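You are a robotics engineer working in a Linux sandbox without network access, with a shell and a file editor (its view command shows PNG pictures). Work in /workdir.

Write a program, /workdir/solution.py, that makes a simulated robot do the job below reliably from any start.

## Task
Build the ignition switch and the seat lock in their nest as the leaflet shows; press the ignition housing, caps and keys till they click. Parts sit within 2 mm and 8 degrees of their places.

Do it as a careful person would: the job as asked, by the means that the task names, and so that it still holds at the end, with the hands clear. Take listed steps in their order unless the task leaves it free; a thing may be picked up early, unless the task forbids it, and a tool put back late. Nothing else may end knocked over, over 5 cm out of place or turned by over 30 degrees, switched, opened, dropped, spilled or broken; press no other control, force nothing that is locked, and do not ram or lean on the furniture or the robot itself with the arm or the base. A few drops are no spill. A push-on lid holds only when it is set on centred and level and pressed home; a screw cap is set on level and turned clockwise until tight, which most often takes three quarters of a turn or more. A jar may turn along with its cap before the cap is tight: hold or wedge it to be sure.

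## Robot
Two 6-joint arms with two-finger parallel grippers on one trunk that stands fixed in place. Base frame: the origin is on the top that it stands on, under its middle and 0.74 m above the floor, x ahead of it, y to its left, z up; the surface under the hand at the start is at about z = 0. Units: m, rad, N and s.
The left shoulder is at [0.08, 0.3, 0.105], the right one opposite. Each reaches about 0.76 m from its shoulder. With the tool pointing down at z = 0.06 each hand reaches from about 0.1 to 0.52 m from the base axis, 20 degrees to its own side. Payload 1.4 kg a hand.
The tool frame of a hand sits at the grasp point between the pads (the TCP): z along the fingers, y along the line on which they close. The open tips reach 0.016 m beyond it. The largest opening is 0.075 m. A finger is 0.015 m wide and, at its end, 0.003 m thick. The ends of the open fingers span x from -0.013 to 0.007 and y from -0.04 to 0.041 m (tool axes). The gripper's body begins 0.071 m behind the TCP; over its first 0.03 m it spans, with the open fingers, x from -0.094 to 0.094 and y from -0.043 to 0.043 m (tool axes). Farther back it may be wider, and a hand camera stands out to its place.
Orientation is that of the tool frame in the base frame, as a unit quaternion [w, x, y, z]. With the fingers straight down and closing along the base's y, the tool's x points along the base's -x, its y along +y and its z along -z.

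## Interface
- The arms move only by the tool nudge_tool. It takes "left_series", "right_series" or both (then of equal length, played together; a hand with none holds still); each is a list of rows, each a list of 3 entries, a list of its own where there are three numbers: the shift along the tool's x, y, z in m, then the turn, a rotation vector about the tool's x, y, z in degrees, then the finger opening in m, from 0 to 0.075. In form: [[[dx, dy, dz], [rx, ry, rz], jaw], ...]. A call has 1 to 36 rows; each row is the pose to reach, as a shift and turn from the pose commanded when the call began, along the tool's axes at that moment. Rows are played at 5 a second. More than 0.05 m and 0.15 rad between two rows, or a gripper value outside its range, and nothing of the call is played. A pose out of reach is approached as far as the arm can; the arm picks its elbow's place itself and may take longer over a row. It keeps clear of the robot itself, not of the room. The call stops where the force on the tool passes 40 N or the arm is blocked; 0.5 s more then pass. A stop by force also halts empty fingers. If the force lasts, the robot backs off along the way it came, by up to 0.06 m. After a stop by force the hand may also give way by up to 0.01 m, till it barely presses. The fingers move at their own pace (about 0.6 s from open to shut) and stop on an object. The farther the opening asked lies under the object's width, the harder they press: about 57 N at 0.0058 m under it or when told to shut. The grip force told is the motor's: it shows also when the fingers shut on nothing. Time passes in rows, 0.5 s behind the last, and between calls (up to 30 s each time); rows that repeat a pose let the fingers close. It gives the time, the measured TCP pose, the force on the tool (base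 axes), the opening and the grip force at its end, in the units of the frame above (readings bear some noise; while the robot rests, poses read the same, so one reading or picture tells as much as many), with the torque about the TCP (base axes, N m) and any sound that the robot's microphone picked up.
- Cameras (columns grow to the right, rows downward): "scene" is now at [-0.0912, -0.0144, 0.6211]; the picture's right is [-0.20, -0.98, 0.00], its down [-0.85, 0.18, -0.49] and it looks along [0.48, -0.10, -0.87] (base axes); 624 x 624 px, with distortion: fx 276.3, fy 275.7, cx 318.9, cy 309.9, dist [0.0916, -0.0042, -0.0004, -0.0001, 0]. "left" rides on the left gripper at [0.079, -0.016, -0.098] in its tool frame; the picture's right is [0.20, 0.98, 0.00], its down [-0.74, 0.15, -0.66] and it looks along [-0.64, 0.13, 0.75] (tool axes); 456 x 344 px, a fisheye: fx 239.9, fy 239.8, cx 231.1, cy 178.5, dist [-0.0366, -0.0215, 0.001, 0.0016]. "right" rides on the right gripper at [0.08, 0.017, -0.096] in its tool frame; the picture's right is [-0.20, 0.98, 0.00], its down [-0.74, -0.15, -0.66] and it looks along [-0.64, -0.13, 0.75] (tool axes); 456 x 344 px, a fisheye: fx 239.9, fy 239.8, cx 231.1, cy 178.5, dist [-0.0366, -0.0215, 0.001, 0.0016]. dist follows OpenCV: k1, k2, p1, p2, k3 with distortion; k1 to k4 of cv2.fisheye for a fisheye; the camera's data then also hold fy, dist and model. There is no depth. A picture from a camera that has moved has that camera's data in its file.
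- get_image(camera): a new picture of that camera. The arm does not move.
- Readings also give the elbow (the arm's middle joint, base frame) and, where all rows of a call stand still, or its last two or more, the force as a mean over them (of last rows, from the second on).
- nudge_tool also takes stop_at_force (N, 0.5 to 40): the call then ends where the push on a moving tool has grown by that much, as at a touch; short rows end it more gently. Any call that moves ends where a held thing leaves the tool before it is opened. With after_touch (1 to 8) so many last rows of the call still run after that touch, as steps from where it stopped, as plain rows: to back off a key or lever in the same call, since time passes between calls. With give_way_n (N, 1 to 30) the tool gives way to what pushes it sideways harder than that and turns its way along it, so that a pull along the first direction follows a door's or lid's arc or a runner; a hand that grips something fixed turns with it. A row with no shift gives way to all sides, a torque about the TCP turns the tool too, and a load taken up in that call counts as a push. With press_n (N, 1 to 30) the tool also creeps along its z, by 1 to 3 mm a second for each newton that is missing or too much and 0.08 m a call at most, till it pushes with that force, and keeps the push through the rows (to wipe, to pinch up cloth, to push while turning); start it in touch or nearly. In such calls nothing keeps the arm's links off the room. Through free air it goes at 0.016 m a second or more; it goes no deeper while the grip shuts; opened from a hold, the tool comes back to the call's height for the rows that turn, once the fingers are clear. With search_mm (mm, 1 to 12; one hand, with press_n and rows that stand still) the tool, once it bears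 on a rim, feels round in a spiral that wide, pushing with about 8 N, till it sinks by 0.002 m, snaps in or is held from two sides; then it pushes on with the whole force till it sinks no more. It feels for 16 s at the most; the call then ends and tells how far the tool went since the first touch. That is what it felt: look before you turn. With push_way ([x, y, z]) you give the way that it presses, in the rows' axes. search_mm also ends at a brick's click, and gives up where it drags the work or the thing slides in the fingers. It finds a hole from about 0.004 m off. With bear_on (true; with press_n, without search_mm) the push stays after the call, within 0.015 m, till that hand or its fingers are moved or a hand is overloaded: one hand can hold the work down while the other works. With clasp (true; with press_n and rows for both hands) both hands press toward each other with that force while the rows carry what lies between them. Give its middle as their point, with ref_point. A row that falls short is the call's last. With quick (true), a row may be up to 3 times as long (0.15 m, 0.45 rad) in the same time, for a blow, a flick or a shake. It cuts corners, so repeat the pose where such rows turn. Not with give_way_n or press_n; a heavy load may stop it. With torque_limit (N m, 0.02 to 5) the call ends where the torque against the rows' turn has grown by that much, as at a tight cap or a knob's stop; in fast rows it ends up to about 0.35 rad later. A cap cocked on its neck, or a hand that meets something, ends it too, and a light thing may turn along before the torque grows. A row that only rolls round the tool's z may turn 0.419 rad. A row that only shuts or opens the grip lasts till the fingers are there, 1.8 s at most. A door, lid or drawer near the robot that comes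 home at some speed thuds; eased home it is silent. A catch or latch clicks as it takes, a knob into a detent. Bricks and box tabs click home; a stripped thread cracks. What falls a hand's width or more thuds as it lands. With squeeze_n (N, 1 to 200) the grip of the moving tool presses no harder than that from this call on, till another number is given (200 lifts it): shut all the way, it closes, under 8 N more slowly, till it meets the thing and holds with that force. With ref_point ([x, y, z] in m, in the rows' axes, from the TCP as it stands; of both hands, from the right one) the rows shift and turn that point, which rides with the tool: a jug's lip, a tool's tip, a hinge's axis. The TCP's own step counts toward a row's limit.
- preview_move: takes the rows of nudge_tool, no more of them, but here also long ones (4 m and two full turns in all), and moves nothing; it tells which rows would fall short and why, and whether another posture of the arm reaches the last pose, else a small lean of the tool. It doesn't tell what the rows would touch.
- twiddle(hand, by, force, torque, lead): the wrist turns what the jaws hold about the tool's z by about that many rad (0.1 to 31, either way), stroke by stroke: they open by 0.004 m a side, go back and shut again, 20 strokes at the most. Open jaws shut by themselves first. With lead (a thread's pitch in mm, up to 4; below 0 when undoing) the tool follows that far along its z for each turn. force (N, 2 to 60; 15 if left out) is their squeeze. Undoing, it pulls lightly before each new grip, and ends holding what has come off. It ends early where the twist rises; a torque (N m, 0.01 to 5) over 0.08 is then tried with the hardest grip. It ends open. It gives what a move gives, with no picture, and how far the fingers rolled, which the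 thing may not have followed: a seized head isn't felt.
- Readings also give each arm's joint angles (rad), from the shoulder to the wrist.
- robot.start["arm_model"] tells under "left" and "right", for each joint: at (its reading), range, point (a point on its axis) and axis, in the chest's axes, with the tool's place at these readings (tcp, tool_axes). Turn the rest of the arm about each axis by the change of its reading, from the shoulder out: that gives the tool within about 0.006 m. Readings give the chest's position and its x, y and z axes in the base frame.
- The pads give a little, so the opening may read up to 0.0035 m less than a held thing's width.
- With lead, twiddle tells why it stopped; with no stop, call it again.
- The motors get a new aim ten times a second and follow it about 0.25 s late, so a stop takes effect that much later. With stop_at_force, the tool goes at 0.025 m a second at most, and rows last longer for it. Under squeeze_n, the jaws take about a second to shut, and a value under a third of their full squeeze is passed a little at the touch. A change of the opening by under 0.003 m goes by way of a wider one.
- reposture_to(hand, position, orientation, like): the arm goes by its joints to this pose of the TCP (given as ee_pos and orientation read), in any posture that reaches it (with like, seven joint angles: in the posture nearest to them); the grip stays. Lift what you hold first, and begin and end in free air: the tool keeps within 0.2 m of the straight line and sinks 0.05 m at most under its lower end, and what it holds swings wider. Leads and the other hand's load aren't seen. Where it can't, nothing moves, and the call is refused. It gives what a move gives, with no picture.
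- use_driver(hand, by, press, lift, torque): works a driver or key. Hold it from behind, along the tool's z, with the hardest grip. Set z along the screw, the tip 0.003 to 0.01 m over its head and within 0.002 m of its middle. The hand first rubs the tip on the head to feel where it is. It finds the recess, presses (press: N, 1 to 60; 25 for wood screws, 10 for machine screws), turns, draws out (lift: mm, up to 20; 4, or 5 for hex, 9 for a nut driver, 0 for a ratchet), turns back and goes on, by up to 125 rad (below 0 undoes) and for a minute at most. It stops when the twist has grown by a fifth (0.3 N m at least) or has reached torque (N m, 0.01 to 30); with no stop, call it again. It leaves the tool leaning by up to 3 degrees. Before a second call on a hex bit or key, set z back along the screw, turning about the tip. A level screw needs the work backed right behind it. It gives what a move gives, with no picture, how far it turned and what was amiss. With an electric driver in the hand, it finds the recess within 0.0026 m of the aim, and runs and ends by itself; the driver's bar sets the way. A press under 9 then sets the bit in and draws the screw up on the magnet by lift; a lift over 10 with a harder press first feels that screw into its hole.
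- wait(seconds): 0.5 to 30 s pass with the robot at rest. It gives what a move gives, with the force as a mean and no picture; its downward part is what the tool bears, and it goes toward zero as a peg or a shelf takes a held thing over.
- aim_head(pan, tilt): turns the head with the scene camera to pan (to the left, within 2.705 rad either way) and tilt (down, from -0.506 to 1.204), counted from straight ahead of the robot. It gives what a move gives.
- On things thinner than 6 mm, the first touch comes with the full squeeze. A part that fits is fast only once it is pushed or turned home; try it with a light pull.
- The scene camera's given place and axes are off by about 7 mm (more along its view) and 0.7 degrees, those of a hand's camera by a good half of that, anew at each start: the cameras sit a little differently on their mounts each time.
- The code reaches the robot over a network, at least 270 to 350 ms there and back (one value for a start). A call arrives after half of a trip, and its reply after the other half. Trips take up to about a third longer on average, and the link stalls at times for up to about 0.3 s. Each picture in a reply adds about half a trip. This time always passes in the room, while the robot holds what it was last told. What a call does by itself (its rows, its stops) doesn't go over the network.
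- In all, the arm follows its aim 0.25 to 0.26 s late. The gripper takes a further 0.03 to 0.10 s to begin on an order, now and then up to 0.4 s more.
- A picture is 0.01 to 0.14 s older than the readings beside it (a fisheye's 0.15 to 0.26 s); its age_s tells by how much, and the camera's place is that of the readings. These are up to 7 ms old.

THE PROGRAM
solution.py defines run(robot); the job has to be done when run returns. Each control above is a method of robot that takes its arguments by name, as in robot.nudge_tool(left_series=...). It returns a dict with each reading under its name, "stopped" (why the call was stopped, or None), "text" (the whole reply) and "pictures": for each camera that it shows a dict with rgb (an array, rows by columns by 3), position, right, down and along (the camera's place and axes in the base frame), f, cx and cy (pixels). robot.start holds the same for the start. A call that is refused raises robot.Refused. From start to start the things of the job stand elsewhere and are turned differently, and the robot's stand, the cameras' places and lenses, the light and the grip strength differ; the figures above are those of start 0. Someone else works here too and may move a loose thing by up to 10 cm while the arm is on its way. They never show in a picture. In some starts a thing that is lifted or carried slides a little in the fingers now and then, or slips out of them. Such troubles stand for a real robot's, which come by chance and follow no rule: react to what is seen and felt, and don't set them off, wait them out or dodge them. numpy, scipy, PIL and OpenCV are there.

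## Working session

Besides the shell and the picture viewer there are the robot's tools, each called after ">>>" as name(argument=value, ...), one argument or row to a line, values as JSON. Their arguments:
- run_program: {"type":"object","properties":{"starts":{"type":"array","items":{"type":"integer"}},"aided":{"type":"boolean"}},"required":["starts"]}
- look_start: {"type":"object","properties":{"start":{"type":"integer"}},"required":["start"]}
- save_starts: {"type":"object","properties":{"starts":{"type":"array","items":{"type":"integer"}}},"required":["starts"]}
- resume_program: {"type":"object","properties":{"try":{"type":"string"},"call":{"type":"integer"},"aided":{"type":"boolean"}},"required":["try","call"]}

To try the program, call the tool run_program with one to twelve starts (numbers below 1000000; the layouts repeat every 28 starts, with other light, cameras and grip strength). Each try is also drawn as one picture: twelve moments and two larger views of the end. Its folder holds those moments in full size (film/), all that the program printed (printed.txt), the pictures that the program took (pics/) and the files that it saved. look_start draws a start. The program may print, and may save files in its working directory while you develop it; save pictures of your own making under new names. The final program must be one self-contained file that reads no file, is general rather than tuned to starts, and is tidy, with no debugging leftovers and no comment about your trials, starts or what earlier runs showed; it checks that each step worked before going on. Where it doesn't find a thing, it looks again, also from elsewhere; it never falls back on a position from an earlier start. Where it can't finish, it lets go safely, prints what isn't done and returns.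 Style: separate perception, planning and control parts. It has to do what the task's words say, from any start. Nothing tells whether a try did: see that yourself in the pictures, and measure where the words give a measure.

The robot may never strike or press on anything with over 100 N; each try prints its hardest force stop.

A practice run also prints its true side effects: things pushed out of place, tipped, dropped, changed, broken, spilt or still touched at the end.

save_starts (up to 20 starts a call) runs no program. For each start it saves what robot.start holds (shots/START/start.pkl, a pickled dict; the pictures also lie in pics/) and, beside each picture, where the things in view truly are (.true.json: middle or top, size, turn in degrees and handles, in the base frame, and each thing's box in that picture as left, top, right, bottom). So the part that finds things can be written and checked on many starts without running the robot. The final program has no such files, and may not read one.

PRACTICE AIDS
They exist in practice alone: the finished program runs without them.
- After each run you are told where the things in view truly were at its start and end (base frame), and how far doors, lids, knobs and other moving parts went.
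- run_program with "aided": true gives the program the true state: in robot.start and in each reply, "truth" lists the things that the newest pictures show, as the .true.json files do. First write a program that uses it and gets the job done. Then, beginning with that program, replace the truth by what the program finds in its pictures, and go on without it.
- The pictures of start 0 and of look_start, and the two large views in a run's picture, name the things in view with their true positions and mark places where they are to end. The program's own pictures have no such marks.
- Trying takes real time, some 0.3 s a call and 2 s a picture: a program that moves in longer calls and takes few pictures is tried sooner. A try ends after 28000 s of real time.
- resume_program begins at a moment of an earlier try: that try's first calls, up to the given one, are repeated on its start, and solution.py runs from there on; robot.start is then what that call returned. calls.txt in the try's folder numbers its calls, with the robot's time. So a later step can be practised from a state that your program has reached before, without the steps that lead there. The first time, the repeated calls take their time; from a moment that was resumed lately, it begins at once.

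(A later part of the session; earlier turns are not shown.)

```bash
cd /workdir; cat src/j_job.py
```

```text
# ======================================================================== control: the job

class Lost(Trouble):
    """A part is nowhere to be seen."""


class Builder:
    """Finds the parts and builds them in, one step after the other."""

    ATTEMPTS = 16
    HEAD_AIMS = [(0, 1.05), (0.4, 1.0), (-0.4, 1.0), (0, 0.8)]

    def __init__(self, robot):
        self.rig = Rig(robot)
        self.bench = None
        self.load = None
        self.tries_left = 0     # how often the load may still be offered to the nest before it is taken anew
        self.shunned = []       # tool poses that have been of no use in this step
        self.last_place = np.zeros(2)

    def planner(self, but=None):
        return Planner(self.bench, self.rig.arms, self.shunned, but, caution=0.3 if self.load else 1.0)

    # ---- moving about

    def travel(self, arm, pose, opening=None):
        path = self.planner().path(arm, pose, arm.opening if opening is None else opening, self.load)
        self.shunned.append(pose)
        if path is None:
            raise Trouble(f"the {arm.hand} arm has no clear way")
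        arm.follow(path, opening)
        self.shunned.pop()

    def move(self, arm, pose, opening=None):
        """Only one arm is out at a time."""
        for other in self.rig.arms:
            if other is not arm and not other.resting:
                self.park(other)
        self.travel(arm, pose, opening)
        self.last_place = pose[:2, 3]

    def park(self, arm):
        pose = self.planner().rest_pose(arm)
        if pose is None:
            raise Trouble(f"the {arm.hand} arm has no place to rest")
        self.travel(arm, pose)
        arm.rest = arm.stance.joints

    def park_both(self):
        for arm in self.rig.arms:
            if not arm.resting:
                self.park(arm)

    # ---- finding things

    def scene_pictures(self):
        yield self.rig.robot.start["pictures"]["scene"]
        for pan, tilt in self.HEAD_AIMS:
            self.rig.call("aim_head", pan=pan, tilt=tilt)
            yield self.rig.picture("scene")

    def prepare(self):
        """Finds the nest, surveys the bench, and calibrates both arms on the nest."""
        for picture in self.scene_pictures():
            nest = Bench.find_nest(self.rig.scene_view(picture))
            if nest is not None:
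                break
        else:
            raise Trouble("the nest is not to be seen")
        self.rig.calibration.stand = inverse(nest)
        self.bench = Bench(self.rig.calibration)
        self.bench.survey(self.rig.scene_view(picture))
        for arm in self.rig.arms:
            insist(partial(self.park, arm))
        self.bench.survey(self.rig.scene_view(self.rig.picture("scene")))
        for arm in self.rig.arms:
            if not insist(partial(self.calibrate, arm)):
                raise Trouble(f"the {arm.hand} arm could not be calibrated")

    def calibrate(self, arm):
        sightings = 0
        for _ in range(2):
            for pose in self.planner().calibration_poses(arm):
                self.move(arm, pose, WIDE_OPEN)
                view = self.rig.hand_view(arm)
                self.bench.sight_fingers(view)
                sightings += self.bench.sight_fixture(view, "nest")
            if sightings >= 4:
                return
        raise Trouble(f"the {arm.hand} camera does not make out the nest")

    def look_at(self, spot):
        """Shows a spot to a hand camera, each time from elsewhere."""
        found = self.planner().viewpoint(spot)
        if found is None:
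            self.bench.dismiss(spot)
            return
        arm, pose = found
        self.move(arm, pose, WIDE_OPEN)
        self.shunned.append(pose)
        view = self.rig.hand_view(arm)
        if any(spot is other for other in self.bench.spots):
            self.bench.examine(view, spot)
        self.bench.look_round(view, spot)

    def search_fixtures(self, step):
        """Looks from several sides at the fixtures on which the part may have fallen."""
        while self.bench.suspects:
            name = self.bench.suspects[0]
            arm, poses = self.planner().poses_round(self.bench.fixtures[name].pose[:2, 3])
            views = []
            for pose in poses:
                self.move(arm, pose, WIDE_OPEN)
                views.append(self.rig.hand_view(arm))
                self.bench.sight_fixture(views[-1], name)
            self.bench.locate(views, step.kind, name, ways_in(step) if name == "nest" else [])

    def search(self, step):
        """Looks ever more widely, pausing after each look."""
        yield
        hint = self.bench.last_seen
        self.look_at(hint)
        yield
        for level in (1, 2, 2):
            self.park_both()
            self.bench.start_afresh()
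            if level > 1:
                self.bench.dropped.add(step.kind)
            self.bench.survey(self.rig.scene_view(self.rig.picture("scene")))
            yield
            if level > 1:
                self.bench.suspects = self.bench.fixtures_near(hint, np.inf)
                yield
            while (spot := self.bench.unswept_spot(hint, level)) is not None:
                self.look_at(spot)
                yield

    def find(self, step):
        """The known parts for a step, once all odd spots are examined."""
        for _ in self.search(step):
            self.search_fixtures(step)
            while (spot := self.bench.next_spot(self.last_place)) is not None:
                self.look_at(spot)
            parts = self.bench.parts_of(step.kind)
            if parts:
                return [part for part in parts if part.fixture == "nest"] or parts
        raise Lost(f"no {step.kind} is to be seen")

    # ---- handling a part

    def approach(self, step):
        """Brings a hand over a part that it has just seen there; the part and the move."""
        seen = None
        for _ in range(6):
            move, part = min(((Route(self.planner(but=part), step).pick(part), part) for part in self.find(step)),
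                             key=lambda pair: pair[0].cost)
            if move.arm is None:
                self.bench.forget(part)
                raise Trouble(f"no grip on the {step.kind} can be reached")
            hover = shift(z=HOVER) @ part.pose @ move.grips.poses[move.index]
            if part is seen and move.arm.miss(hover, np.zeros(3)) < 12 * MM:
                return part, move
            self.move(move.arm, hover, move.grips.width + SLACK + 6 * MM)
            seen = self.bench.review(self.rig.hand_view(move.arm), part)
        raise Trouble(f"the {step.kind} keeps changing its place")

    def pick(self, step):
        part, (_, arm, grips, index, _) = self.approach(step)
        grip, tips = grips.poses[index], np.array([0, 0, 16 * MM])
        arm.set_jaw(grips.width + SLACK)
        top = apply(part.pose, part.body.shape.corners)[:, 2].max()
        above = shift(z=max(top - apply(part.pose @ grip, tips)[2], 0) + 7 * MM)
        for _ in range(3):
            arm.settle(above @ part.pose @ grip, tips, 1.2 * MM, 2)
            if not self.bench.pinpoint(self.rig.hand_view(arm), part):
                raise Trouble(f"the {step.kind} is no longer there")
            if arm.miss(above @ part.pose @ grip, tips) < 2.5 * MM:
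                break
        aim = part.pose @ grip
        self.shunned.append(aim)
        arm.line(aim, 8 * MM)
        if arm.pose[2, 3] > aim[2, 3] + 4 * MM:
            raise Trouble(f"the fingers met something on their way to the {step.kind}")
        tips_on_part = apply(grip, tips)
        astray = apply(inverse(arm.pose) @ part.pose, tips_on_part) - tips
        held = shift(*astray * (1, 0, 1)) @ inverse(grip)
        arm.set_jaw(0)
        if abs(arm.opening + MM - grips.width) > 3.2 * MM:
            self.bench.forget(part)
            arm.set_jaw(max(arm.opening, grips.width) + SLACK)
            raise Trouble(f"the grip on the {step.kind} has the wrong width")
        self.shunned.pop()
        self.bench.parts.remove(part)
        self.load = self.bench.as_taken(self.rig.hand_view(arm), Load(arm, step.kind, grips.width, arm.opening, held, held))
        self.tries_left = 2
        arm.rise(HOVER - 5 * MM)
        if arm.opening < self.load.opening - MM:
            self.watch_load()

    def has_load(self):
        """Whether the part is still in the hand; if it has fallen, that is noted."""
        if self.load and self.load.arm.opening < 2.5 * MM:
            self.bench.expect(self.load.kind, self.load.arm.pose[:2, 3])
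            self.load = None
        return self.load is not None

    def watch_load(self, over_nest=False):
        """Sees how the part sits in the hand."""
        if not self.has_load():
            raise Trouble("the part has slipped out")
        view = self.rig.hand_view(self.load.arm)
        if over_nest:
            self.bench.sight_fixture(view, "nest", [Body(SHAPES[self.load.kind], view.tool @ self.load.held)])
        self.load = self.bench.in_hand(view, self.load)

    def tool_at(self, place, height):
        """The tool's pose that has the part at this height over a place."""
        return shift(z=height) @ place.pose @ inverse(self.load.held)

    def gap(self, place):
        return (self.load.arm.pose @ self.load.held)[2, 3] - place.pose[2, 3]

    def align(self, step):
        """Brings the part to just above a place, until a look shows that it is there."""
        arm, place = self.load.arm, None
        for looks in range(6):
            if place is None or arm.miss(self.tool_at(place, place.depth + 8 * MM), self.load.held[:3, 3]) > 6 * MM:
                place = Route(self.planner(), step).put(self.load, self.tries_left > 0)
                if place is None:
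                    raise Trouble(f"the {step.kind} cannot be put down as it is held")
                self.move(arm, self.tool_at(place, place.depth + 14 * MM))
            else:
                arm.settle(self.tool_at(place, place.depth + 2.5 * MM), self.load.held[:3, 3], 0.6 * MM, 3)
            self.watch_load(place.in_nest)
            if arm.miss(self.tool_at(place, place.depth + 2.5 * MM), self.load.held[:3, 3]) < (1 + 0.25 * looks) * MM:
                break
        return place

    def lower(self, place):
        """Lowers the part as far as it goes freely; whether it got there."""
        for height in sorted({max(place.depth - 7.5 * MM, -MM), -MM}, reverse=True):
            self.load.arm.line(self.tool_at(place, height), 5 * MM)
            if self.gap(place) > height + 3.5 * MM:
                return False
        return True

    def insert(self, step, place):
        """Puts the part in, feeling for the way where it has to; whether it went home."""
        arm, clicks = self.load.arm, self.rig.clicks
        if not step.clicks and self.lower(place):
            return True
        arm.press(12, 2, search_mm=4)
        if step.clicks and self.rig.clicks == clicks and self.has_load() and self.gap(place) < place.depth - 2.5 * MM:
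            arm.press(18, 8)
        arm.relax()
        if step.clicks:
            return self.rig.clicks > clicks
        return self.has_load() and self.gap(place) < 3 * MM

    def release(self):
        """Lets the part go and leaves it; where it was let go."""
        load, arm, self.load = self.load, self.load.arm, None
        pose = arm.pose @ load.held
        arm.set_jaw(load.width + SLACK)
        arm.rise(HOVER)
        return pose

    def put(self, step):
        """Takes the part home, or to a stopover; whether it is home."""
        arm, place = self.load.arm, self.align(step)
        if not place.in_nest:
            self.lower(place)
            self.bench.expect(step.kind, apply(self.release(), SHAPES[step.kind].middle)[:2])
            return False
        if not self.insert(step, place):
            self.tries_left -= 1
            raise Trouble(f"the {step.name} does not go home")
        self.release()
        if step.clicks:
            return True
        fit = self.bench.in_nest(self.rig.hand_view(arm), step.kind, frame(place.pose[:3, :3], step.home[:3, 3]))
        if fit.likeness < 0.35:
            self.bench.expect(step.kind, step.home[:2, 3])
            return False
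        self.bench.add_part(step.kind, fit.pose, "nest")
        return self.take_stock(step)

    def take_stock(self, step):
        """Whether a part is seen to sit in its home; it is then no longer loose."""
        for part in self.bench.parts:
            if part.fixture == "nest" and is_home(step, part.pose):
                self.bench.parts.remove(part)
                return True
        return False

    # ---- the steps

    def attempt(self, step):
        """Takes the part one stage further; whether it is home."""
        if not self.has_load():
            self.find(step)
            if self.take_stock(step):
                return True
            self.pick(step)
        return self.put(step)

    def back_off(self):
        self.has_load()
        for arm in self.rig.arms:
            if arm.pose[2, 3] < 0.1:
                insist(partial(arm.rise, HOVER))

    def build(self, step):
        self.shunned.clear()
        for _ in range(self.ATTEMPTS):
            try:
                if self.attempt(step):
                    self.bench.add_built(step.kind, step.home)
                    return
            except Lost:
                raise
            except Trouble as trouble:
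                print(f"{step.name}: {trouble}; trying again")
                self.back_off()
        raise Trouble(f"the {step.name} could not be built in")

    def withdraw(self, step):
        """Sets down what is still held, and takes the hands clear."""
        self.tries_left = 0
        insist(lambda: self.has_load() and self.put(step))
        if self.bench:
            insist(self.park_both)


def insist(action):
    """Tries an action up to three times; whether it went through."""
    for _ in range(3):
        try:
            action()
            return True
        except Trouble as trouble:
            print(f"{trouble}; trying again")
    return False


def run(robot):
    builder, done = Builder(robot), 0
    try:
        builder.prepare()
        for done, step in enumerate(STEPS):
            builder.build(step)
    except Trouble as trouble:
        print(f"Stopped: {trouble}.  Not done: {', '.join(step.name for step in STEPS[done:])}.")
    builder.withdraw(STEPS[done])
```

```bash
cd /workdir; cat src/g_bench.py
```

```text
# ======================================================================== perception: the parts

STOCK = {"contact block": 1, "ignition housing": 1, "seat housing": 1, "barrel": 2,
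         "black cap": 1, "silver cap": 1, "key": 2}
TURNED = ("barrel", "black cap", "silver cap")      # their outlines do not show how they are turned
ROUND = 24
SYMMETRY = {"contact block": 1, "ignition housing": 2, "seat housing": 1, "barrel": 2,
            "black cap": ROUND, "silver cap": ROUND, "key": 2}
PADS = shift(z=12 * MM)     # where the fingers' pads bear on a part, in the tool's frame


def spreads(*numbers):
    """Three shifts in millimetres and three turns in degrees."""
    return np.array(numbers) * np.repeat([MM, DEG], 3)


def lowest(shape, pose):
    return apply(pose, shape.corners)[:, 2].min()


def resting(shape, attitude, spot):
    """The pose in which the shape rests on the mat in this attitude, its middle over the spot."""
    pose = attitude @ shift(*-shape.middle)
    return shift(*spot, -lowest(shape, pose)) @ pose


def rolls_of(kind):
    """The turns about a part's own axis that look different."""
    return [turn(Z, angle * DEG) for angle in range(0, 1 if kind in TURNED else 360 // SYMMETRY[kind], 30)]


@cache
def lying(kind):
    """The attitudes, apart from their headings, in which a part lies firmly on its side."""
    shape, order = SHAPES[kind], ROUND if kind in TURNED else SYMMETRY[kind]
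    planes, centre = ConvexHull(shape.corners).equations, shape.centre
    heights = -planes @ np.append(centre, 1)
    feet = centre + planes[:, :3] * heights[:, None]
    firm = ((feet @ planes[:, :3].T + planes[:, 3]).max(1) < 0.02 * MM) & (np.abs(planes[:, 2]) < 0.9)
    found = []
    for k in sorted(np.flatnonzero(firm & (heights < heights[firm].min() + 4 * MM)), key=heights.__getitem__):
        tilt, roll = np.arccos(-planes[k, 2]), -heading(planes[k])
        if all(np.hypot(tilt - a, wrap(roll - b, 2 * np.pi / order)) > 20 * DEG for a, b in found):
            found.append((tilt, roll))
    return [turn(Y, tilt) @ turn(Z, roll) for tilt, roll in found]


def attitudes(kind, fallen):
    """The ways in which a part may rest: for each, the part at all its headings."""
    ways = [rolls_of(kind)] if kind != "key" else []
    if fallen:
        ways += [[turn(Z, angle * DEG) @ attitude for angle in range(0, 360, 20)] for attitude in lying(kind)]
        if kind != "key":
            ways.append([roll @ turn(X, np.pi) for roll in rolls_of(kind)])
    return ways


def along_ray(view, shape, pose, height=0.0):
    """The pose moved toward the camera or away, till the shape's lowest point is at this height."""
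    ray = apply(pose, shape.middle) - view.eye
    return frame(origin=ray * (height - lowest(shape, pose)) / min(ray[2], -1e-3)) @ pose


def set_down(view, shape, pose):
    """The pose brought onto the mat along the line of sight, and levelled if the part stands on an end."""
    if abs(pose[2, 2]) > 0.9:
        pose = twist_about(pose, np.append(np.zeros(3), np.cross(pose[:3, 2], Z) * np.sign(pose[2, 2])))
    return along_ray(view, shape, pose)


def covariance_about(pivot, spread, pose):
    """The covariance, in a pose's own axes, of shifts along the pivot's axes and turns about them."""
    carry = adjoint(inverse(pose) @ pivot)
    return carry * spread ** 2 @ carry.T


def keyway(view, pose):
    """The shift and the turn within a barrel's face that bring its dark slot to where it is seen, or None."""
    cell, top = 0.3 * MM, SHAPES["barrel"].high
    if unit(apply(inverse(pose), view.eye) - top)[2] < 0.3:
        return None
    x, y = np.mgrid[-30:31, -30:31] * cell
    face = np.log(sample(view.rgb.mean(2), view.pixels(apply(pose, np.dstack([x, y, 0 * x + top[2]])))) + 8)
    x, y = x[12:-12, 12:-12], y[12:-12, 12:-12]
    disc = (np.hypot(x, y) < 5.3 * MM).astype(np.float32)
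    best = Match(0.7, None)
    for angle in np.arange(-90, 90, 1.5) * DEG:
        along, across = x * np.cos(angle) + y * np.sin(angle), y * np.cos(angle) - x * np.sin(angle)
        slot = np.clip((np.abs(along) - 4 * MM) / (1.5 * MM), -0.5, 0.5) - 0.5
        slot *= 0.5 - np.clip((np.abs(across) - 1.1 * MM) / (1.5 * MM), -0.5, 0.5)
        scores = cv2.matchTemplate(face, slot.astype(np.float32), cv2.TM_CCOEFF_NORMED, mask=disc)
        _, score, _, where = cv2.minMaxLoc(np.nan_to_num(scores, posinf=0))
        if score > best.score:
            best = Match(score, shift(*(np.array(where[::-1]) - 12) * cell) @ turn(Z, angle))
    return best.pose


def fit_part(view, kind, pose, pivot, spread, hiding, backdrop=(), start=None, across=(40, 80)):
    """The fit of a part that may be shifted along the pivot's axes, and turned about them, by the spread."""
    shape = SHAPES[kind]

    def fit(pose, start, across):
        covariance = covariance_about(pivot, spread, pose)
        if kind in TURNED:
            covariance[5] = covariance[:, 5] = 0
            covariance[5, 5] = 1e-8
        ray = shape.middle - apply(inverse(pose), view.eye)
        misfit = covariance_about(shift(*shape.middle), spreads(0, 0, 0, 1.5, 1.5, 1), np.eye(4))
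        misfit[:3, :3] += np.outer(ray, ray) * 0.012 ** 2
        return fit_pose(view, shape, pose, covariance, hiding, backdrop, start, across, misfit)

    first = fit(pose, start, across)
    slot = keyway(view, first.pose) if kind == "barrel" else None
    return first if slot is None else fit(pose @ frame(slot[:3, :3]), first.pose @ slot, across[-1:])


def judge_among(view, bodies, hiding, backdrop=()):
    """A fitter on whose patch the gains of all these bodies can be compared."""
    step = max(0.7, view.size_of(bodies[0]) / 50)
    return Fitter(Patch(view, np.vstack(hulls_of(bodies)), 6 * step, step, hiding), backdrop)


def best_turned(view, kind, pose, hiding):
    """The pose turned about its own axis till its tab or its ears fit best.

    A lug that would face the camera has to show: where nothing does, it is behind the part.
    """
    shape, toward = SHAPES[kind], unit((view.eye - pose[:3, 3]) * (1, 1, 0))
    poses = [pose @ turn(Z, angle * DEG) for angle in range(0, 360 // SYMMETRY[kind], 15)]
    judge = judge_among(view, [Body(shape, each) for each in poses], hiding)
    return max(poses, key=lambda each: judge.gain(shape, each) - 0.006 * (kind == "seat housing") * toward @ each[:3, 0])


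def fit_on_mat(view, kind, pose, hiding, across):
    """The fit of a part that rests on the mat at about this pose."""
    standing = abs(pose[2, 2]) > 0.9
    spread = spreads(4, 4, 1.5, 0.5, 0.5, 15) if standing else spreads(4, 4, 1.5, 6, 6, 15)

    def fit(pose, across):
        pose = set_down(view, SHAPES[kind], pose)
        return fit_part(view, kind, pose, frame(origin=apply(pose, SHAPES[kind].middle)), spread, hiding, across=across)

    first = fit(pose, across)
    if first.likeness < 0.4 or kind in TURNED or not standing:
        return first
    return fit(best_turned(view, kind, first.pose, hiding), across[-1:])


def classify(view, spot, candidates, hiding):
    """For each kind, how well it matches what lies at a spot on the mat, and in which pose.

    The candidates are pairs of a kind and its attitudes.
    """
    pixel = np.linalg.norm(view.eye - (*spot, 0)) / view.focal[0]
    fits = []
    for kind, way in candidates:
        shape = SHAPES[kind]
        match = best_match(view, shape, [resting(shape, attitude, spot) for attitude in way], 25 * MM / pixel, hiding)
        fits.append((kind, fit_on_mat(view, kind, match.pose, hiding, (30, 60))))
    step = max(0.7, MM / pixel)
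    corners = np.vstack([apply(fit.pose, SHAPES[kind].corners) for kind, fit in fits])
    judge = Fitter(Patch(view, corners, 7 * step, step, hiding))
    matches = {}
    for kind, fit in fits:
        shape = SHAPES[kind]
        painted = best_match(view, shape, [fit.pose], 1.5, hiding, view.size_of(Body(shape, fit.pose)) / max(0.8, step))
        score = 0.4 * fit.likeness + 0.2 * painted.score + 0.4 * judge.gain(shape, fit.pose)
        score += 0.06 * (kind == "silver cap")      # it mirrors the room, which no model shows
        if fit.visible > 0.4 and score > matches.get(kind, Match(-1, None)).score:
            matches[kind] = Match(score, fit.pose)
    return matches


# ======================================================================== perception: a part fallen among other things

def strangeness(view, points, bodies):
    """For each point of a grid, how unlike the bodies the view is there; not a number where it is hidden."""
    patch = Patch(view, points.reshape(-1, 3), 0, 1.0, view.fingers)
    scene, near = Fitter(patch, bodies), np.ones((5, 5))
    expected = scene.far_tones.copy()
    for face in np.unique(scene.far_face):
        area = scene.far_face == face
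        if (area * patch.valid).sum() > 400:
            expected[area] = np.median(patch.tones[area * patch.valid > 0], axis=0)
    excess = patch.tones - np.clip(patch.tones, cv2.erode(expected, near), cv2.dilate(expected, near))
    strange = blur(np.minimum(np.linalg.norm(excess, axis=2), 0.25) * patch.valid, 4) / (blur(patch.valid, 4) + 1e-3)
    pixels = view.pixels(points) - patch.low
    shown = sample(patch.valid, pixels) > 0.5
    shown &= sample(scene.far_depth, pixels) > np.linalg.norm(points - view.eye, axis=2)
    return np.where(shown, sample(strange, pixels), np.nan)


def strange_points(views, low, high, bodies):
    """The few points in a box that look strangest in several views."""
    axes = [np.arange(a, b, 3 * MM) for a, b in zip(low, high)]
    points = np.stack(np.meshgrid(*axes), -1).reshape(len(axes[0]), -1, 3)
    seen = np.array([strangeness(view, points, bodies) for view in views])
    count = np.isfinite(seen).sum(0)
    score = np.exp(np.nansum(np.log(seen + 0.005), axis=0) / np.maximum(count, 1)) * (count > 1) * np.sqrt(count)
    for _ in range(3):
        point = points.reshape(-1, 3)[score.argmax()]
        score[np.linalg.norm(points - point, axis=2) < 15 * MM] = 0
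        yield point


def fit_jointly(fitters, shape, pose, rounds):
    """The nearest pose that suits all the fitters, and their credit for it."""
    damping = np.linalg.inv(covariance_about(shift(*shape.centre), spreads(3, 3, 3, 10, 10, 10), np.eye(4)))
    for _ in range(rounds):
        matrix, vector = damping, 0
        for fitter in fitters:
            fitter.explain(shape, pose)
            more, pull = fitter.normal_equations(fitter.slopes(pose))
            matrix, vector = matrix + more, vector + pull
        pose = pose @ twist(np.linalg.solve(matrix, vector))
    return Match(sum(fitter.credit(shape, pose) for fitter in fitters), pose)


def has_room(shape, pose, bodies):
    """Whether the shape, a little shrunk, keeps out of the table and the bodies."""
    core = apply(pose, shape.corners + 2.5 * MM * unit(shape.centre - shape.corners))
    return core[:, 2].min() > 0 and not any(body.shape.contains(apply(inverse(body.pose), core)).any() for body in bodies)


def refine_starts(views, kind, starts, bodies):
    """The best match that any of the starting poses leads to, and its likeness."""
    shape = SHAPES[kind]
    corners = np.vstack([apply(pose, shape.corners) for pose in starts])
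    matches = [Match(0, pose) for pose in starts]
    for step, rounds, keep in ((2.0, 3, 12), (1.3, 4, 4), (0.8, 6, 1)):
        fitters = [Fitter(Patch(view, corners, 5 * step, step, view.fingers), bodies) for view in views]
        matches = [fit_jointly(fitters, shape, match.pose, rounds) for match in matches]
        matches = [max((fit_jointly(fitters, shape, match.pose @ roll, 0) for roll in rolls_of(kind)), key=score_of)
                   for match in sorted(matches, key=score_of)[-3 * keep:]]
        matches = sorted(matches, key=lambda match: match.score * has_room(shape, match.pose, bodies))[-keep:]
    best = fit_jointly(fitters, shape, matches[0].pose, 3)
    return best, sum(fitter.explained for fitter in fitters) / sum(fitter.bare for fitter in fitters)


def tumbled(kind, point):
    """Poses in all attitudes round a point."""
    return [frame(origin=point) @ turn(Z, k * 2 * np.pi / count) @ turn(Y, tilt * DEG) @ roll @ shift(*-SHAPES[kind].centre)
            for tilt, count in ((0, 1), (45, 6), (90, 10), (135, 6), (180, 1))
            for k in range(count) for roll in rolls_of(kind)[::2]]


# ======================================================================== perception: the bench

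class Part:
    """A loose thing, on the mat or in a fixture, with its match for each kind."""

    def __init__(self, matches, fixture=None):
        self.matches, self.fixture = matches, fixture
        self.kind = max(matches, key=lambda kind: matches[kind].score)

    @property
    def pose(self):
        return self.matches[self.kind].pose

    @pose.setter
    def pose(self, pose):
        self.matches[self.kind] = self.matches[self.kind]._replace(pose=pose)

    @property
    def score(self):
        return self.matches[self.kind].score

    @property
    def body(self):
        return Body(SHAPES[self.kind], self.pose)

    @property
    def spot(self):
        return apply(self.pose, self.body.shape.middle)[:2]


class Bench:
    """What stands where."""

    KEY_SLOTS = [shift(y=y * MM, z=5.7 * MM) for y in (-21, 21)]
    LEAST_SCORE, SURE_SCORE = 0.42, 0.54

    def __init__(self, calibration):
        self.calibration = calibration
        self.fixtures = {"nest": Body(SHAPES["nest"], np.eye(4))}
        self.landmarks = {"nest": calibration.add_landmark(np.eye(4), np.full(6, 1e-6))}
        self.edges = np.zeros((2, 2))
        self.cartons = []
        self.built, self.parts = [], []
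        self.stock = dict(STOCK)
        self.dropped = set()                # kinds that may lie in any attitude
        self.spots, self.blanks = [], []    # odd spots yet to be examined, and those that were no part
        self.last_seen = np.zeros(2)        # where a part last went missing
        self.suspects = []                  # the fixtures on which it may lie
        self.grid = Grid(Overview.CELL)
        self.swept = np.zeros(self.grid.size, np.uint8)     # how well each cell was searched: 1 from afar, 2 closely

    # ---- what is known

    def bodies(self, but=None):
        return list(self.fixtures.values()) + self.built + [part.body for part in self.parts if part is not but]

    def near(self, pose, but=None):
        return [body for body in self.bodies(but) if flat_distance(body.pose, pose) < 0.12]

    def hulls(self, but=None):
        return hulls_of(self.bodies(but)) + self.cartons

    def assigned(self):
        """The parts that best make up what is still to be built in."""
        wanted = [kind for kind, count in self.stock.items() for _ in range(count)]
        scores = np.zeros((len(self.parts), len(wanted)))
        for row, part in zip(scores, self.parts):
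            least = max(self.LEAST_SCORE, max(match.score for match in part.matches.values()) - 0.12)
            row[:] = [part.matches[kind].score if kind in part.matches else 0 for kind in wanted]
< truncated lines 318-325 >
...""
        return sum(part.score > self.SURE_SCORE for part in self.assigned()) == sum(self.stock.values())

    def next_spot(self, start):
        """The odd spot to go to from here, or None if there is no need; those beside known things come last."""
        if self.complete():
            self.parts = [part for part in self.parts if part.score > self.SURE_SCORE]
            self.spots.clear()
        hulls = self.hulls()

        def remoteness(spot):
            room = min(flat_gap(hull, spot) for hull in hulls)
            return np.linalg.norm(spot - start) + (room < 30 * MM) + (spot[0] > 0.22)
        return min(self.spots, key=remoteness, default=None)

    def parts_of(self, kind):
        return [part for part in self.assigned() if part.kind == kind]

    def add_part(self, kind, pose, fixture):
        self.parts.append(Part({kind: Match(1, pose)}, fixture))

    def add_built(self, kind, pose):
        self.built.append(Body(SHAPES[kind], pose))
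        self.stock[kind] -= 1

    def expect(self, kind, spot):
        """Notes that a part should have come to rest about here, in whatever attitude."""
        self.dropped.add(kind)
        self.blanks.clear()
        self.spots.append(spot)
        self.last_seen, self.suspects = spot, self.fixtures_near(spot, 30 * MM)

    def forget(self, part):
        """Leaves it to the next look what there is in a part's place."""
        self.parts.remove(part)
        self.spots.append(part.spot)
        self.last_seen = part.spot
        if part.fixture:
            self.suspects = [part.fixture]

    def dismiss(self, spot):
        self.spots = [other for other in self.spots if other is not spot]
        self.blanks.append(spot)

    def start_afresh(self):
        """Keeps only what is sure."""
        self.parts = [part for part in self.assigned() if part.score > self.SURE_SCORE]
        self.blanks.clear()
        self.swept[:] = 0

    def unswept_spot(self, start, level):
        """The nearest spot on the mat that has not been searched to this level, or None; it then counts as searched."""
        grid, left = self.grid, np.zeros_like(self.swept)
        grid.fill(left, np.array(list(product(*(self.edges + [[0.04], [-0.04]]).T))), 1)
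        for hull in [grown(hull, 12 * MM) for hull in self.hulls()] + mounting(self.calibration):
            grid.fill(left, hull, 0)
        room = cv2.distanceTransform(left * (self.swept < level), cv2.DIST_L2, 5) * grid.cell
        spots, rooms = grid.place(np.argwhere(room > 12 * MM)), room[room > 12 * MM]
        if not len(spots):
            return None
        spot = spots[np.argmin(np.linalg.norm(spots - start, axis=1) - 3 * np.minimum(rooms, 0.06))]
        grid.fill(self.swept, grown([(*spot, 0)], 35 * MM), 2)
        return spot

    def fixtures_near(self, spot, reach):
        """The names of the fixtures within reach of a spot, the nearest first."""
        gaps = {name: flat_gap(apply(self.fixtures[name].pose, self.fixtures[name].shape.corners), spot)
                for name in self.landmarks}
        return sorted((name for name in gaps if gaps[name] < reach), key=gaps.get)

    # ---- from the scene camera

    @staticmethod
    def find_fixture(overview, name, known):
        match = overview.fixture(name, known)
        if match.score < 0.5:
            return None
        pose = along_ray(overview.view, SHAPES[name], match.pose)
        pose = fit_pose(overview.view, SHAPES[name], pose, spreads(10, 10, 0.5, 0.1, 0.1, 6), across=(40, 80)).pose
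        return shift(*pose[:2, 3]) @ turn(Z, heading(pose[:, 0]))

    @classmethod
    def find_nest(cls, view):
        overview = Overview(view, middle=(0.3, 0))
        leaflet = overview.crop(overview.mat_edges()).leaflet()
        return cls.find_fixture(overview, "nest", hulls_of([Body(SHAPES["leaflet"], leaflet.pose)]))

    def survey(self, view):
        overview = Overview(view)
        edges = overview.mat_edges()
        self.edges = np.array([np.minimum(self.edges[0], edges[0]), np.maximum(self.edges[1], edges[1])])
        leaflet = overview.crop(self.edges).leaflet()
        if leaflet.score > 0.6:
            self.fixtures["leaflet"] = Body(SHAPES["leaflet"], leaflet.pose)
        self.cartons = overview.cartons()
        for name, looks, slots in (("barrel stand", "barrel stand", []), ("key holder", "full key holder", self.KEY_SLOTS)):
            pose = None if name in self.fixtures else self.find_fixture(overview, looks, self.hulls())
            if pose is not None:
                self.fixtures[name] = Body(SHAPES[name], pose)
                self.landmarks[name] = self.calibration.add_landmark(pose, spreads(8, 8, 0.3, 0.1, 0.1, 4))
                for slot in slots:
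                    self.add_part("key", pose @ slot, name)
        self.spots = [spot for spot in self.spots if not overview.has_seen(spot)]
        self.note_spots(view, np.zeros(2), 1.0)

    # ---- from the hand cameras: things on the mat

    def note_spots(self, view, middle, radius):
        overview = Overview(view, level=10 * MM).crop(self.edges + [[0.03], [-0.03]])
        free = overview.open_ground([grown(hull, 8 * MM) for hull in self.hulls()])
        searched = (free > 0) & (np.linalg.norm(overview.points[..., :2] - middle, axis=2) < radius)
        self.swept[searched] = np.maximum(self.swept[searched], 2 if view.fingers else 1)
        for spot in overview.odd_spots(free):
            apart = [np.linalg.norm(spot - other) for other in self.spots + self.blanks]
            if np.linalg.norm(spot - middle) < radius and min(apart, default=1) > 30 * MM:
                self.spots.append(spot)

    def in_clear_view(self, view, spot):
        room = Body(Shape([Cone(BLACK, 0, 30, 25)]), shift(*spot))
        return (np.linalg.norm(view.eye - room.pose[:3, 3]) < 0.3 and view.shows(room.pose[:3, 3], 50) and
                Patch(view, apply(room.pose, room.shape.corners), 0, 2, view.fingers + self.bodies()).valid.mean() > 0.85)

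    def examine(self, view, spot):
        """Settles what lies at a spot; the part, if it is one."""
        candidates = [(kind, way) for kind, count in self.stock.items() if count
                      for way in attitudes(kind, kind in self.dropped)]
        matches = classify(view, spot, candidates, view.fingers + self.bodies()) if candidates else {}
        if max((match.score for match in matches.values()), default=0) < self.LEAST_SCORE:
            self.dismiss(spot)
            return None
        part = Part(matches)
        self.spots = [other for other in self.spots if other is not spot and np.linalg.norm(other - part.spot) > 30 * MM]
        self.parts.append(part)
        return part

    def look_round(self, view, spot):
        """Examines the odd spots in clear view: all round if a part is missing, else near the spot."""
        self.note_spots(view, spot, 0.1 if self.complete() else 0.16)
        for other in list(self.spots):
            if any(other is left for left in self.spots) and self.in_clear_view(view, other):
                self.examine(view, other)

    @staticmethod
    def is_grazing(view, part):
        """Whether the view is too flat to tell how far away a part rests."""
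        return unit(view.eye - part.pose[:3, 3])[2] < 0.6

    def review(self, view, part):
        """Takes a second look at a part, which may have been moved, and round it; the part as it is now."""
        if part.fixture or self.is_grazing(view, part):
            again = part if self.pinpoint(view, part) else None
        else:
            self.forget(part)
            again = self.examine(view, self.spots[-1])
            if again and np.linalg.norm(again.spot - part.spot) < 10 * MM:
                for kind in again.matches.keys() & part.matches.keys():
                    score = 0.6 * again.matches[kind].score + 0.4 * part.matches[kind].score
                    again.matches[kind] = again.matches[kind]._replace(score=score)
        self.look_round(view, part.spot)
        return again

    def pinpoint(self, view, part):
        """Refines a part's pose from close by; forgets the part if it is not there."""
        kind, others = part.kind, self.near(part.pose, but=part)
        if part.fixture:
            self.sight_fixture(view, part.fixture)
            fit = fit_part(view, kind, part.pose, part.pose, spreads(0.6, 0.6, 0.6, 1, 1, 3), view.fingers, others)
        else:
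            hiding = view.fingers + others
            pose = best_match(view, SHAPES[kind], [part.pose], 8, hiding, across=60).pose
            if self.is_grazing(view, part):
                fit = fit_part(view, kind, pose, pose @ shift(*SHAPES[kind].middle), spreads(1.5, 1.5, 1.5, 2, 2, 3), hiding)
            else:
                fit = fit_on_mat(view, kind, pose, hiding, (40, 80))
        if fit.likeness < (0.2 if kind == "silver cap" else 0.4):
            self.forget(part)
            return False
        if part.fixture != "key holder":
            part.pose = fit.pose
        return True

    def locate(self, views, kind, name, likely):
        """Looks for a part on a fixture or beside it, in the likely poses and wherever things look strange."""
        self.suspects.remove(name)
        shape, pose = self.fixtures[name]
        corners, bodies = apply(pose, shape.corners), self.near(pose)
        views = [self.calibration.place(view) for view in views]
        low, high = corners.min(0) + np.array([-30, -30, 3]) * MM, corners.max(0) + np.array([30, 30, 50]) * MM
        if len(views) < 2:
            return
        groups = [tumbled(kind, point) for point in strange_points(views, low, high, bodies)] + [likely]
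        found = [refine_starts(views, kind, starts, bodies) for starts in groups if starts]
        found = [match for match, likeness in found if likeness > 0.45 and has_room(SHAPES[kind], match.pose, bodies)]
        if found:
            self.add_part(kind, max(found, key=score_of).pose, name)
            self.suspects.clear()

    # ---- from the hand cameras: the calibration

    def sight_fingers(self, view):
        """Learns how the camera sits on the hand, from the wide open fingers."""
        view = copy(view)
        view.pose, view.valid = self.calibration.mount(view.stance.hand), view.valid.copy()
        view.valid[215:] = 0
        shape = finger_shape(view.opening)
        start = best_match(view, shape, [np.eye(4)], 15, across=80).pose
        fit = fit_pose(view, shape, np.eye(4), spreads(4, 4, 4, 0.3, 0.3, 0.3), start=start, across=(60, 130, 260))
        if fit.likeness > 0.45:
            covariance = 4 * np.linalg.inv(fit.information + 1e3 * np.eye(6)) + np.diag(spreads(.3, .3, .3, .2, .2, .2) ** 2)
            self.calibration.add_sighting(view.stance, None, inverse(view.pose) @ fit.pose, covariance)

    def sight_fixture(self, view, name, hiding=()):
        """Sharpens the calibration, and with it the view's pose, by a fixture; whether it was made out."""
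        (shape, pose), number = self.fixtures[name], self.landmarks[name]
        self.calibration.place(view)
        doubt = self.calibration.doubt(view.stance, number)
        hiding = [*view.fingers, *hiding]
        others = [body for body in self.near(pose) if body.shape is not shape]
        start, across = pose, (80, 160)
        if np.diag(doubt)[:3].max() > (1.5 * MM) ** 2:
            poses = [pose @ turn(Z, yaw * DEG) for yaw in (-4, 0, 4)]
            start, across = best_match(view, shape, poses, 45, hiding + others, across=50).pose, (40, 80, 160)
        hiding += [Body(body.shape, start @ inverse(pose) @ body.pose) for body in others]
        spread = 9 * doubt + np.diag(spreads(1, 1, 1, 0.6, 0.6, 0.6) ** 2)
        fit = fit_pose(view, shape, pose, spread, hiding, start=start, across=across)
        if fit.likeness < 0.48:
            return False
        covariance = 4 * np.linalg.inv(fit.information + 100 * np.eye(6)) + np.diag(spreads(.05, .05, .05, .03, .03, .03) ** 2)
        self.calibration.add_sighting(view.stance, number, inverse(view.pose) @ fit.pose, covariance)
        self.calibration.place(view)
        self.fixtures[name] = Body(shape, self.calibration.landmark(number))
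        for part in self.parts:
            if part.fixture == name:
                part.pose = self.fixtures[name].pose @ inverse(pose) @ part.pose
        return True

    # ---- from the hand cameras: a part on its way

    def fit_held(self, view, kind, held, spread, start=None):
        pose, hiding = view.tool @ held, view.fingers * (kind != "key")
        spread = spread * (1, 1, 1, 1, 1, 0.1 if kind == "key" else 1)
        backdrop = self.near(pose) + view.fingers * (not hiding)
        return fit_part(view, kind, pose, view.tool @ PADS, spread, hiding, backdrop, start)

    def as_taken(self, view, load):
        """The load as it sits between the fingers before it is lifted."""
        held = inverse(view.tool) @ self.fit_held(view, load.kind, load.held, spreads(2, 0.5, 0.7, 0.7, 1.2, 6)).pose
        return load._replace(taken=held, held=held)

    def in_hand(self, view, load):
        """The load as it is now seen to sit in the hand: much as it was taken, unless it has slid."""
        kind, shape, pads = load.kind, SHAPES[load.kind], view.tool @ PADS
        taken = view.tool @ load.taken

        def moved(fit):
            return np.linalg.norm(np.subtract(*(view.pixels(apply(pose, shape.middle)) for pose in (fit.pose, taken))))

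        steady = self.fit_held(view, kind, load.taken, spreads(1, 0.4, 0.7, 0.5, 1.2, 5), view.tool @ load.held)
        narrower = view.opening < load.opening - MM
        start = steady.pose if moved(steady) > 3 else None
        if narrower or steady.likeness < 0.45:
            guesses = [shift(z=-drop * MM) @ pads @ turn(Y, angle * DEG) @ inverse(pads) @ taken
                       for drop in np.arange(-6, 25, 1.5) for angle in (-10, 0, 10)]
            judge = judge_among(view, [Body(shape, pose) for pose in guesses], view.fingers * (kind != "key"),
                                self.near(taken) + view.fingers * (kind == "key"))
            guess = max(guesses + [steady.pose], key=partial(judge.gain, shape))
            if narrower or judge.gain(shape, guess) > 1.5 * judge.gain(shape, steady.pose):
                start = guess
        if start is None:
            return load._replace(held=inverse(view.tool) @ steady.pose)
        held = inverse(view.tool) @ self.fit_held(view, kind, load.taken, spreads(1.5, 0.5, 10, 0.7, 6, 6), start).pose
        return load._replace(opening=view.opening, taken=held, held=held)

    def in_nest(self, view, kind, pose):
        """The fit of a part that was let go at this pose in the nest."""
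        shape = SHAPES[kind]
        self.sight_fixture(view, "nest", [Body(shape, pose)])
        return fit_part(view, kind, pose, pose, spreads(0.4, 0.4, 2.5, 1, 1, 8), view.fingers, self.near(pose))
```

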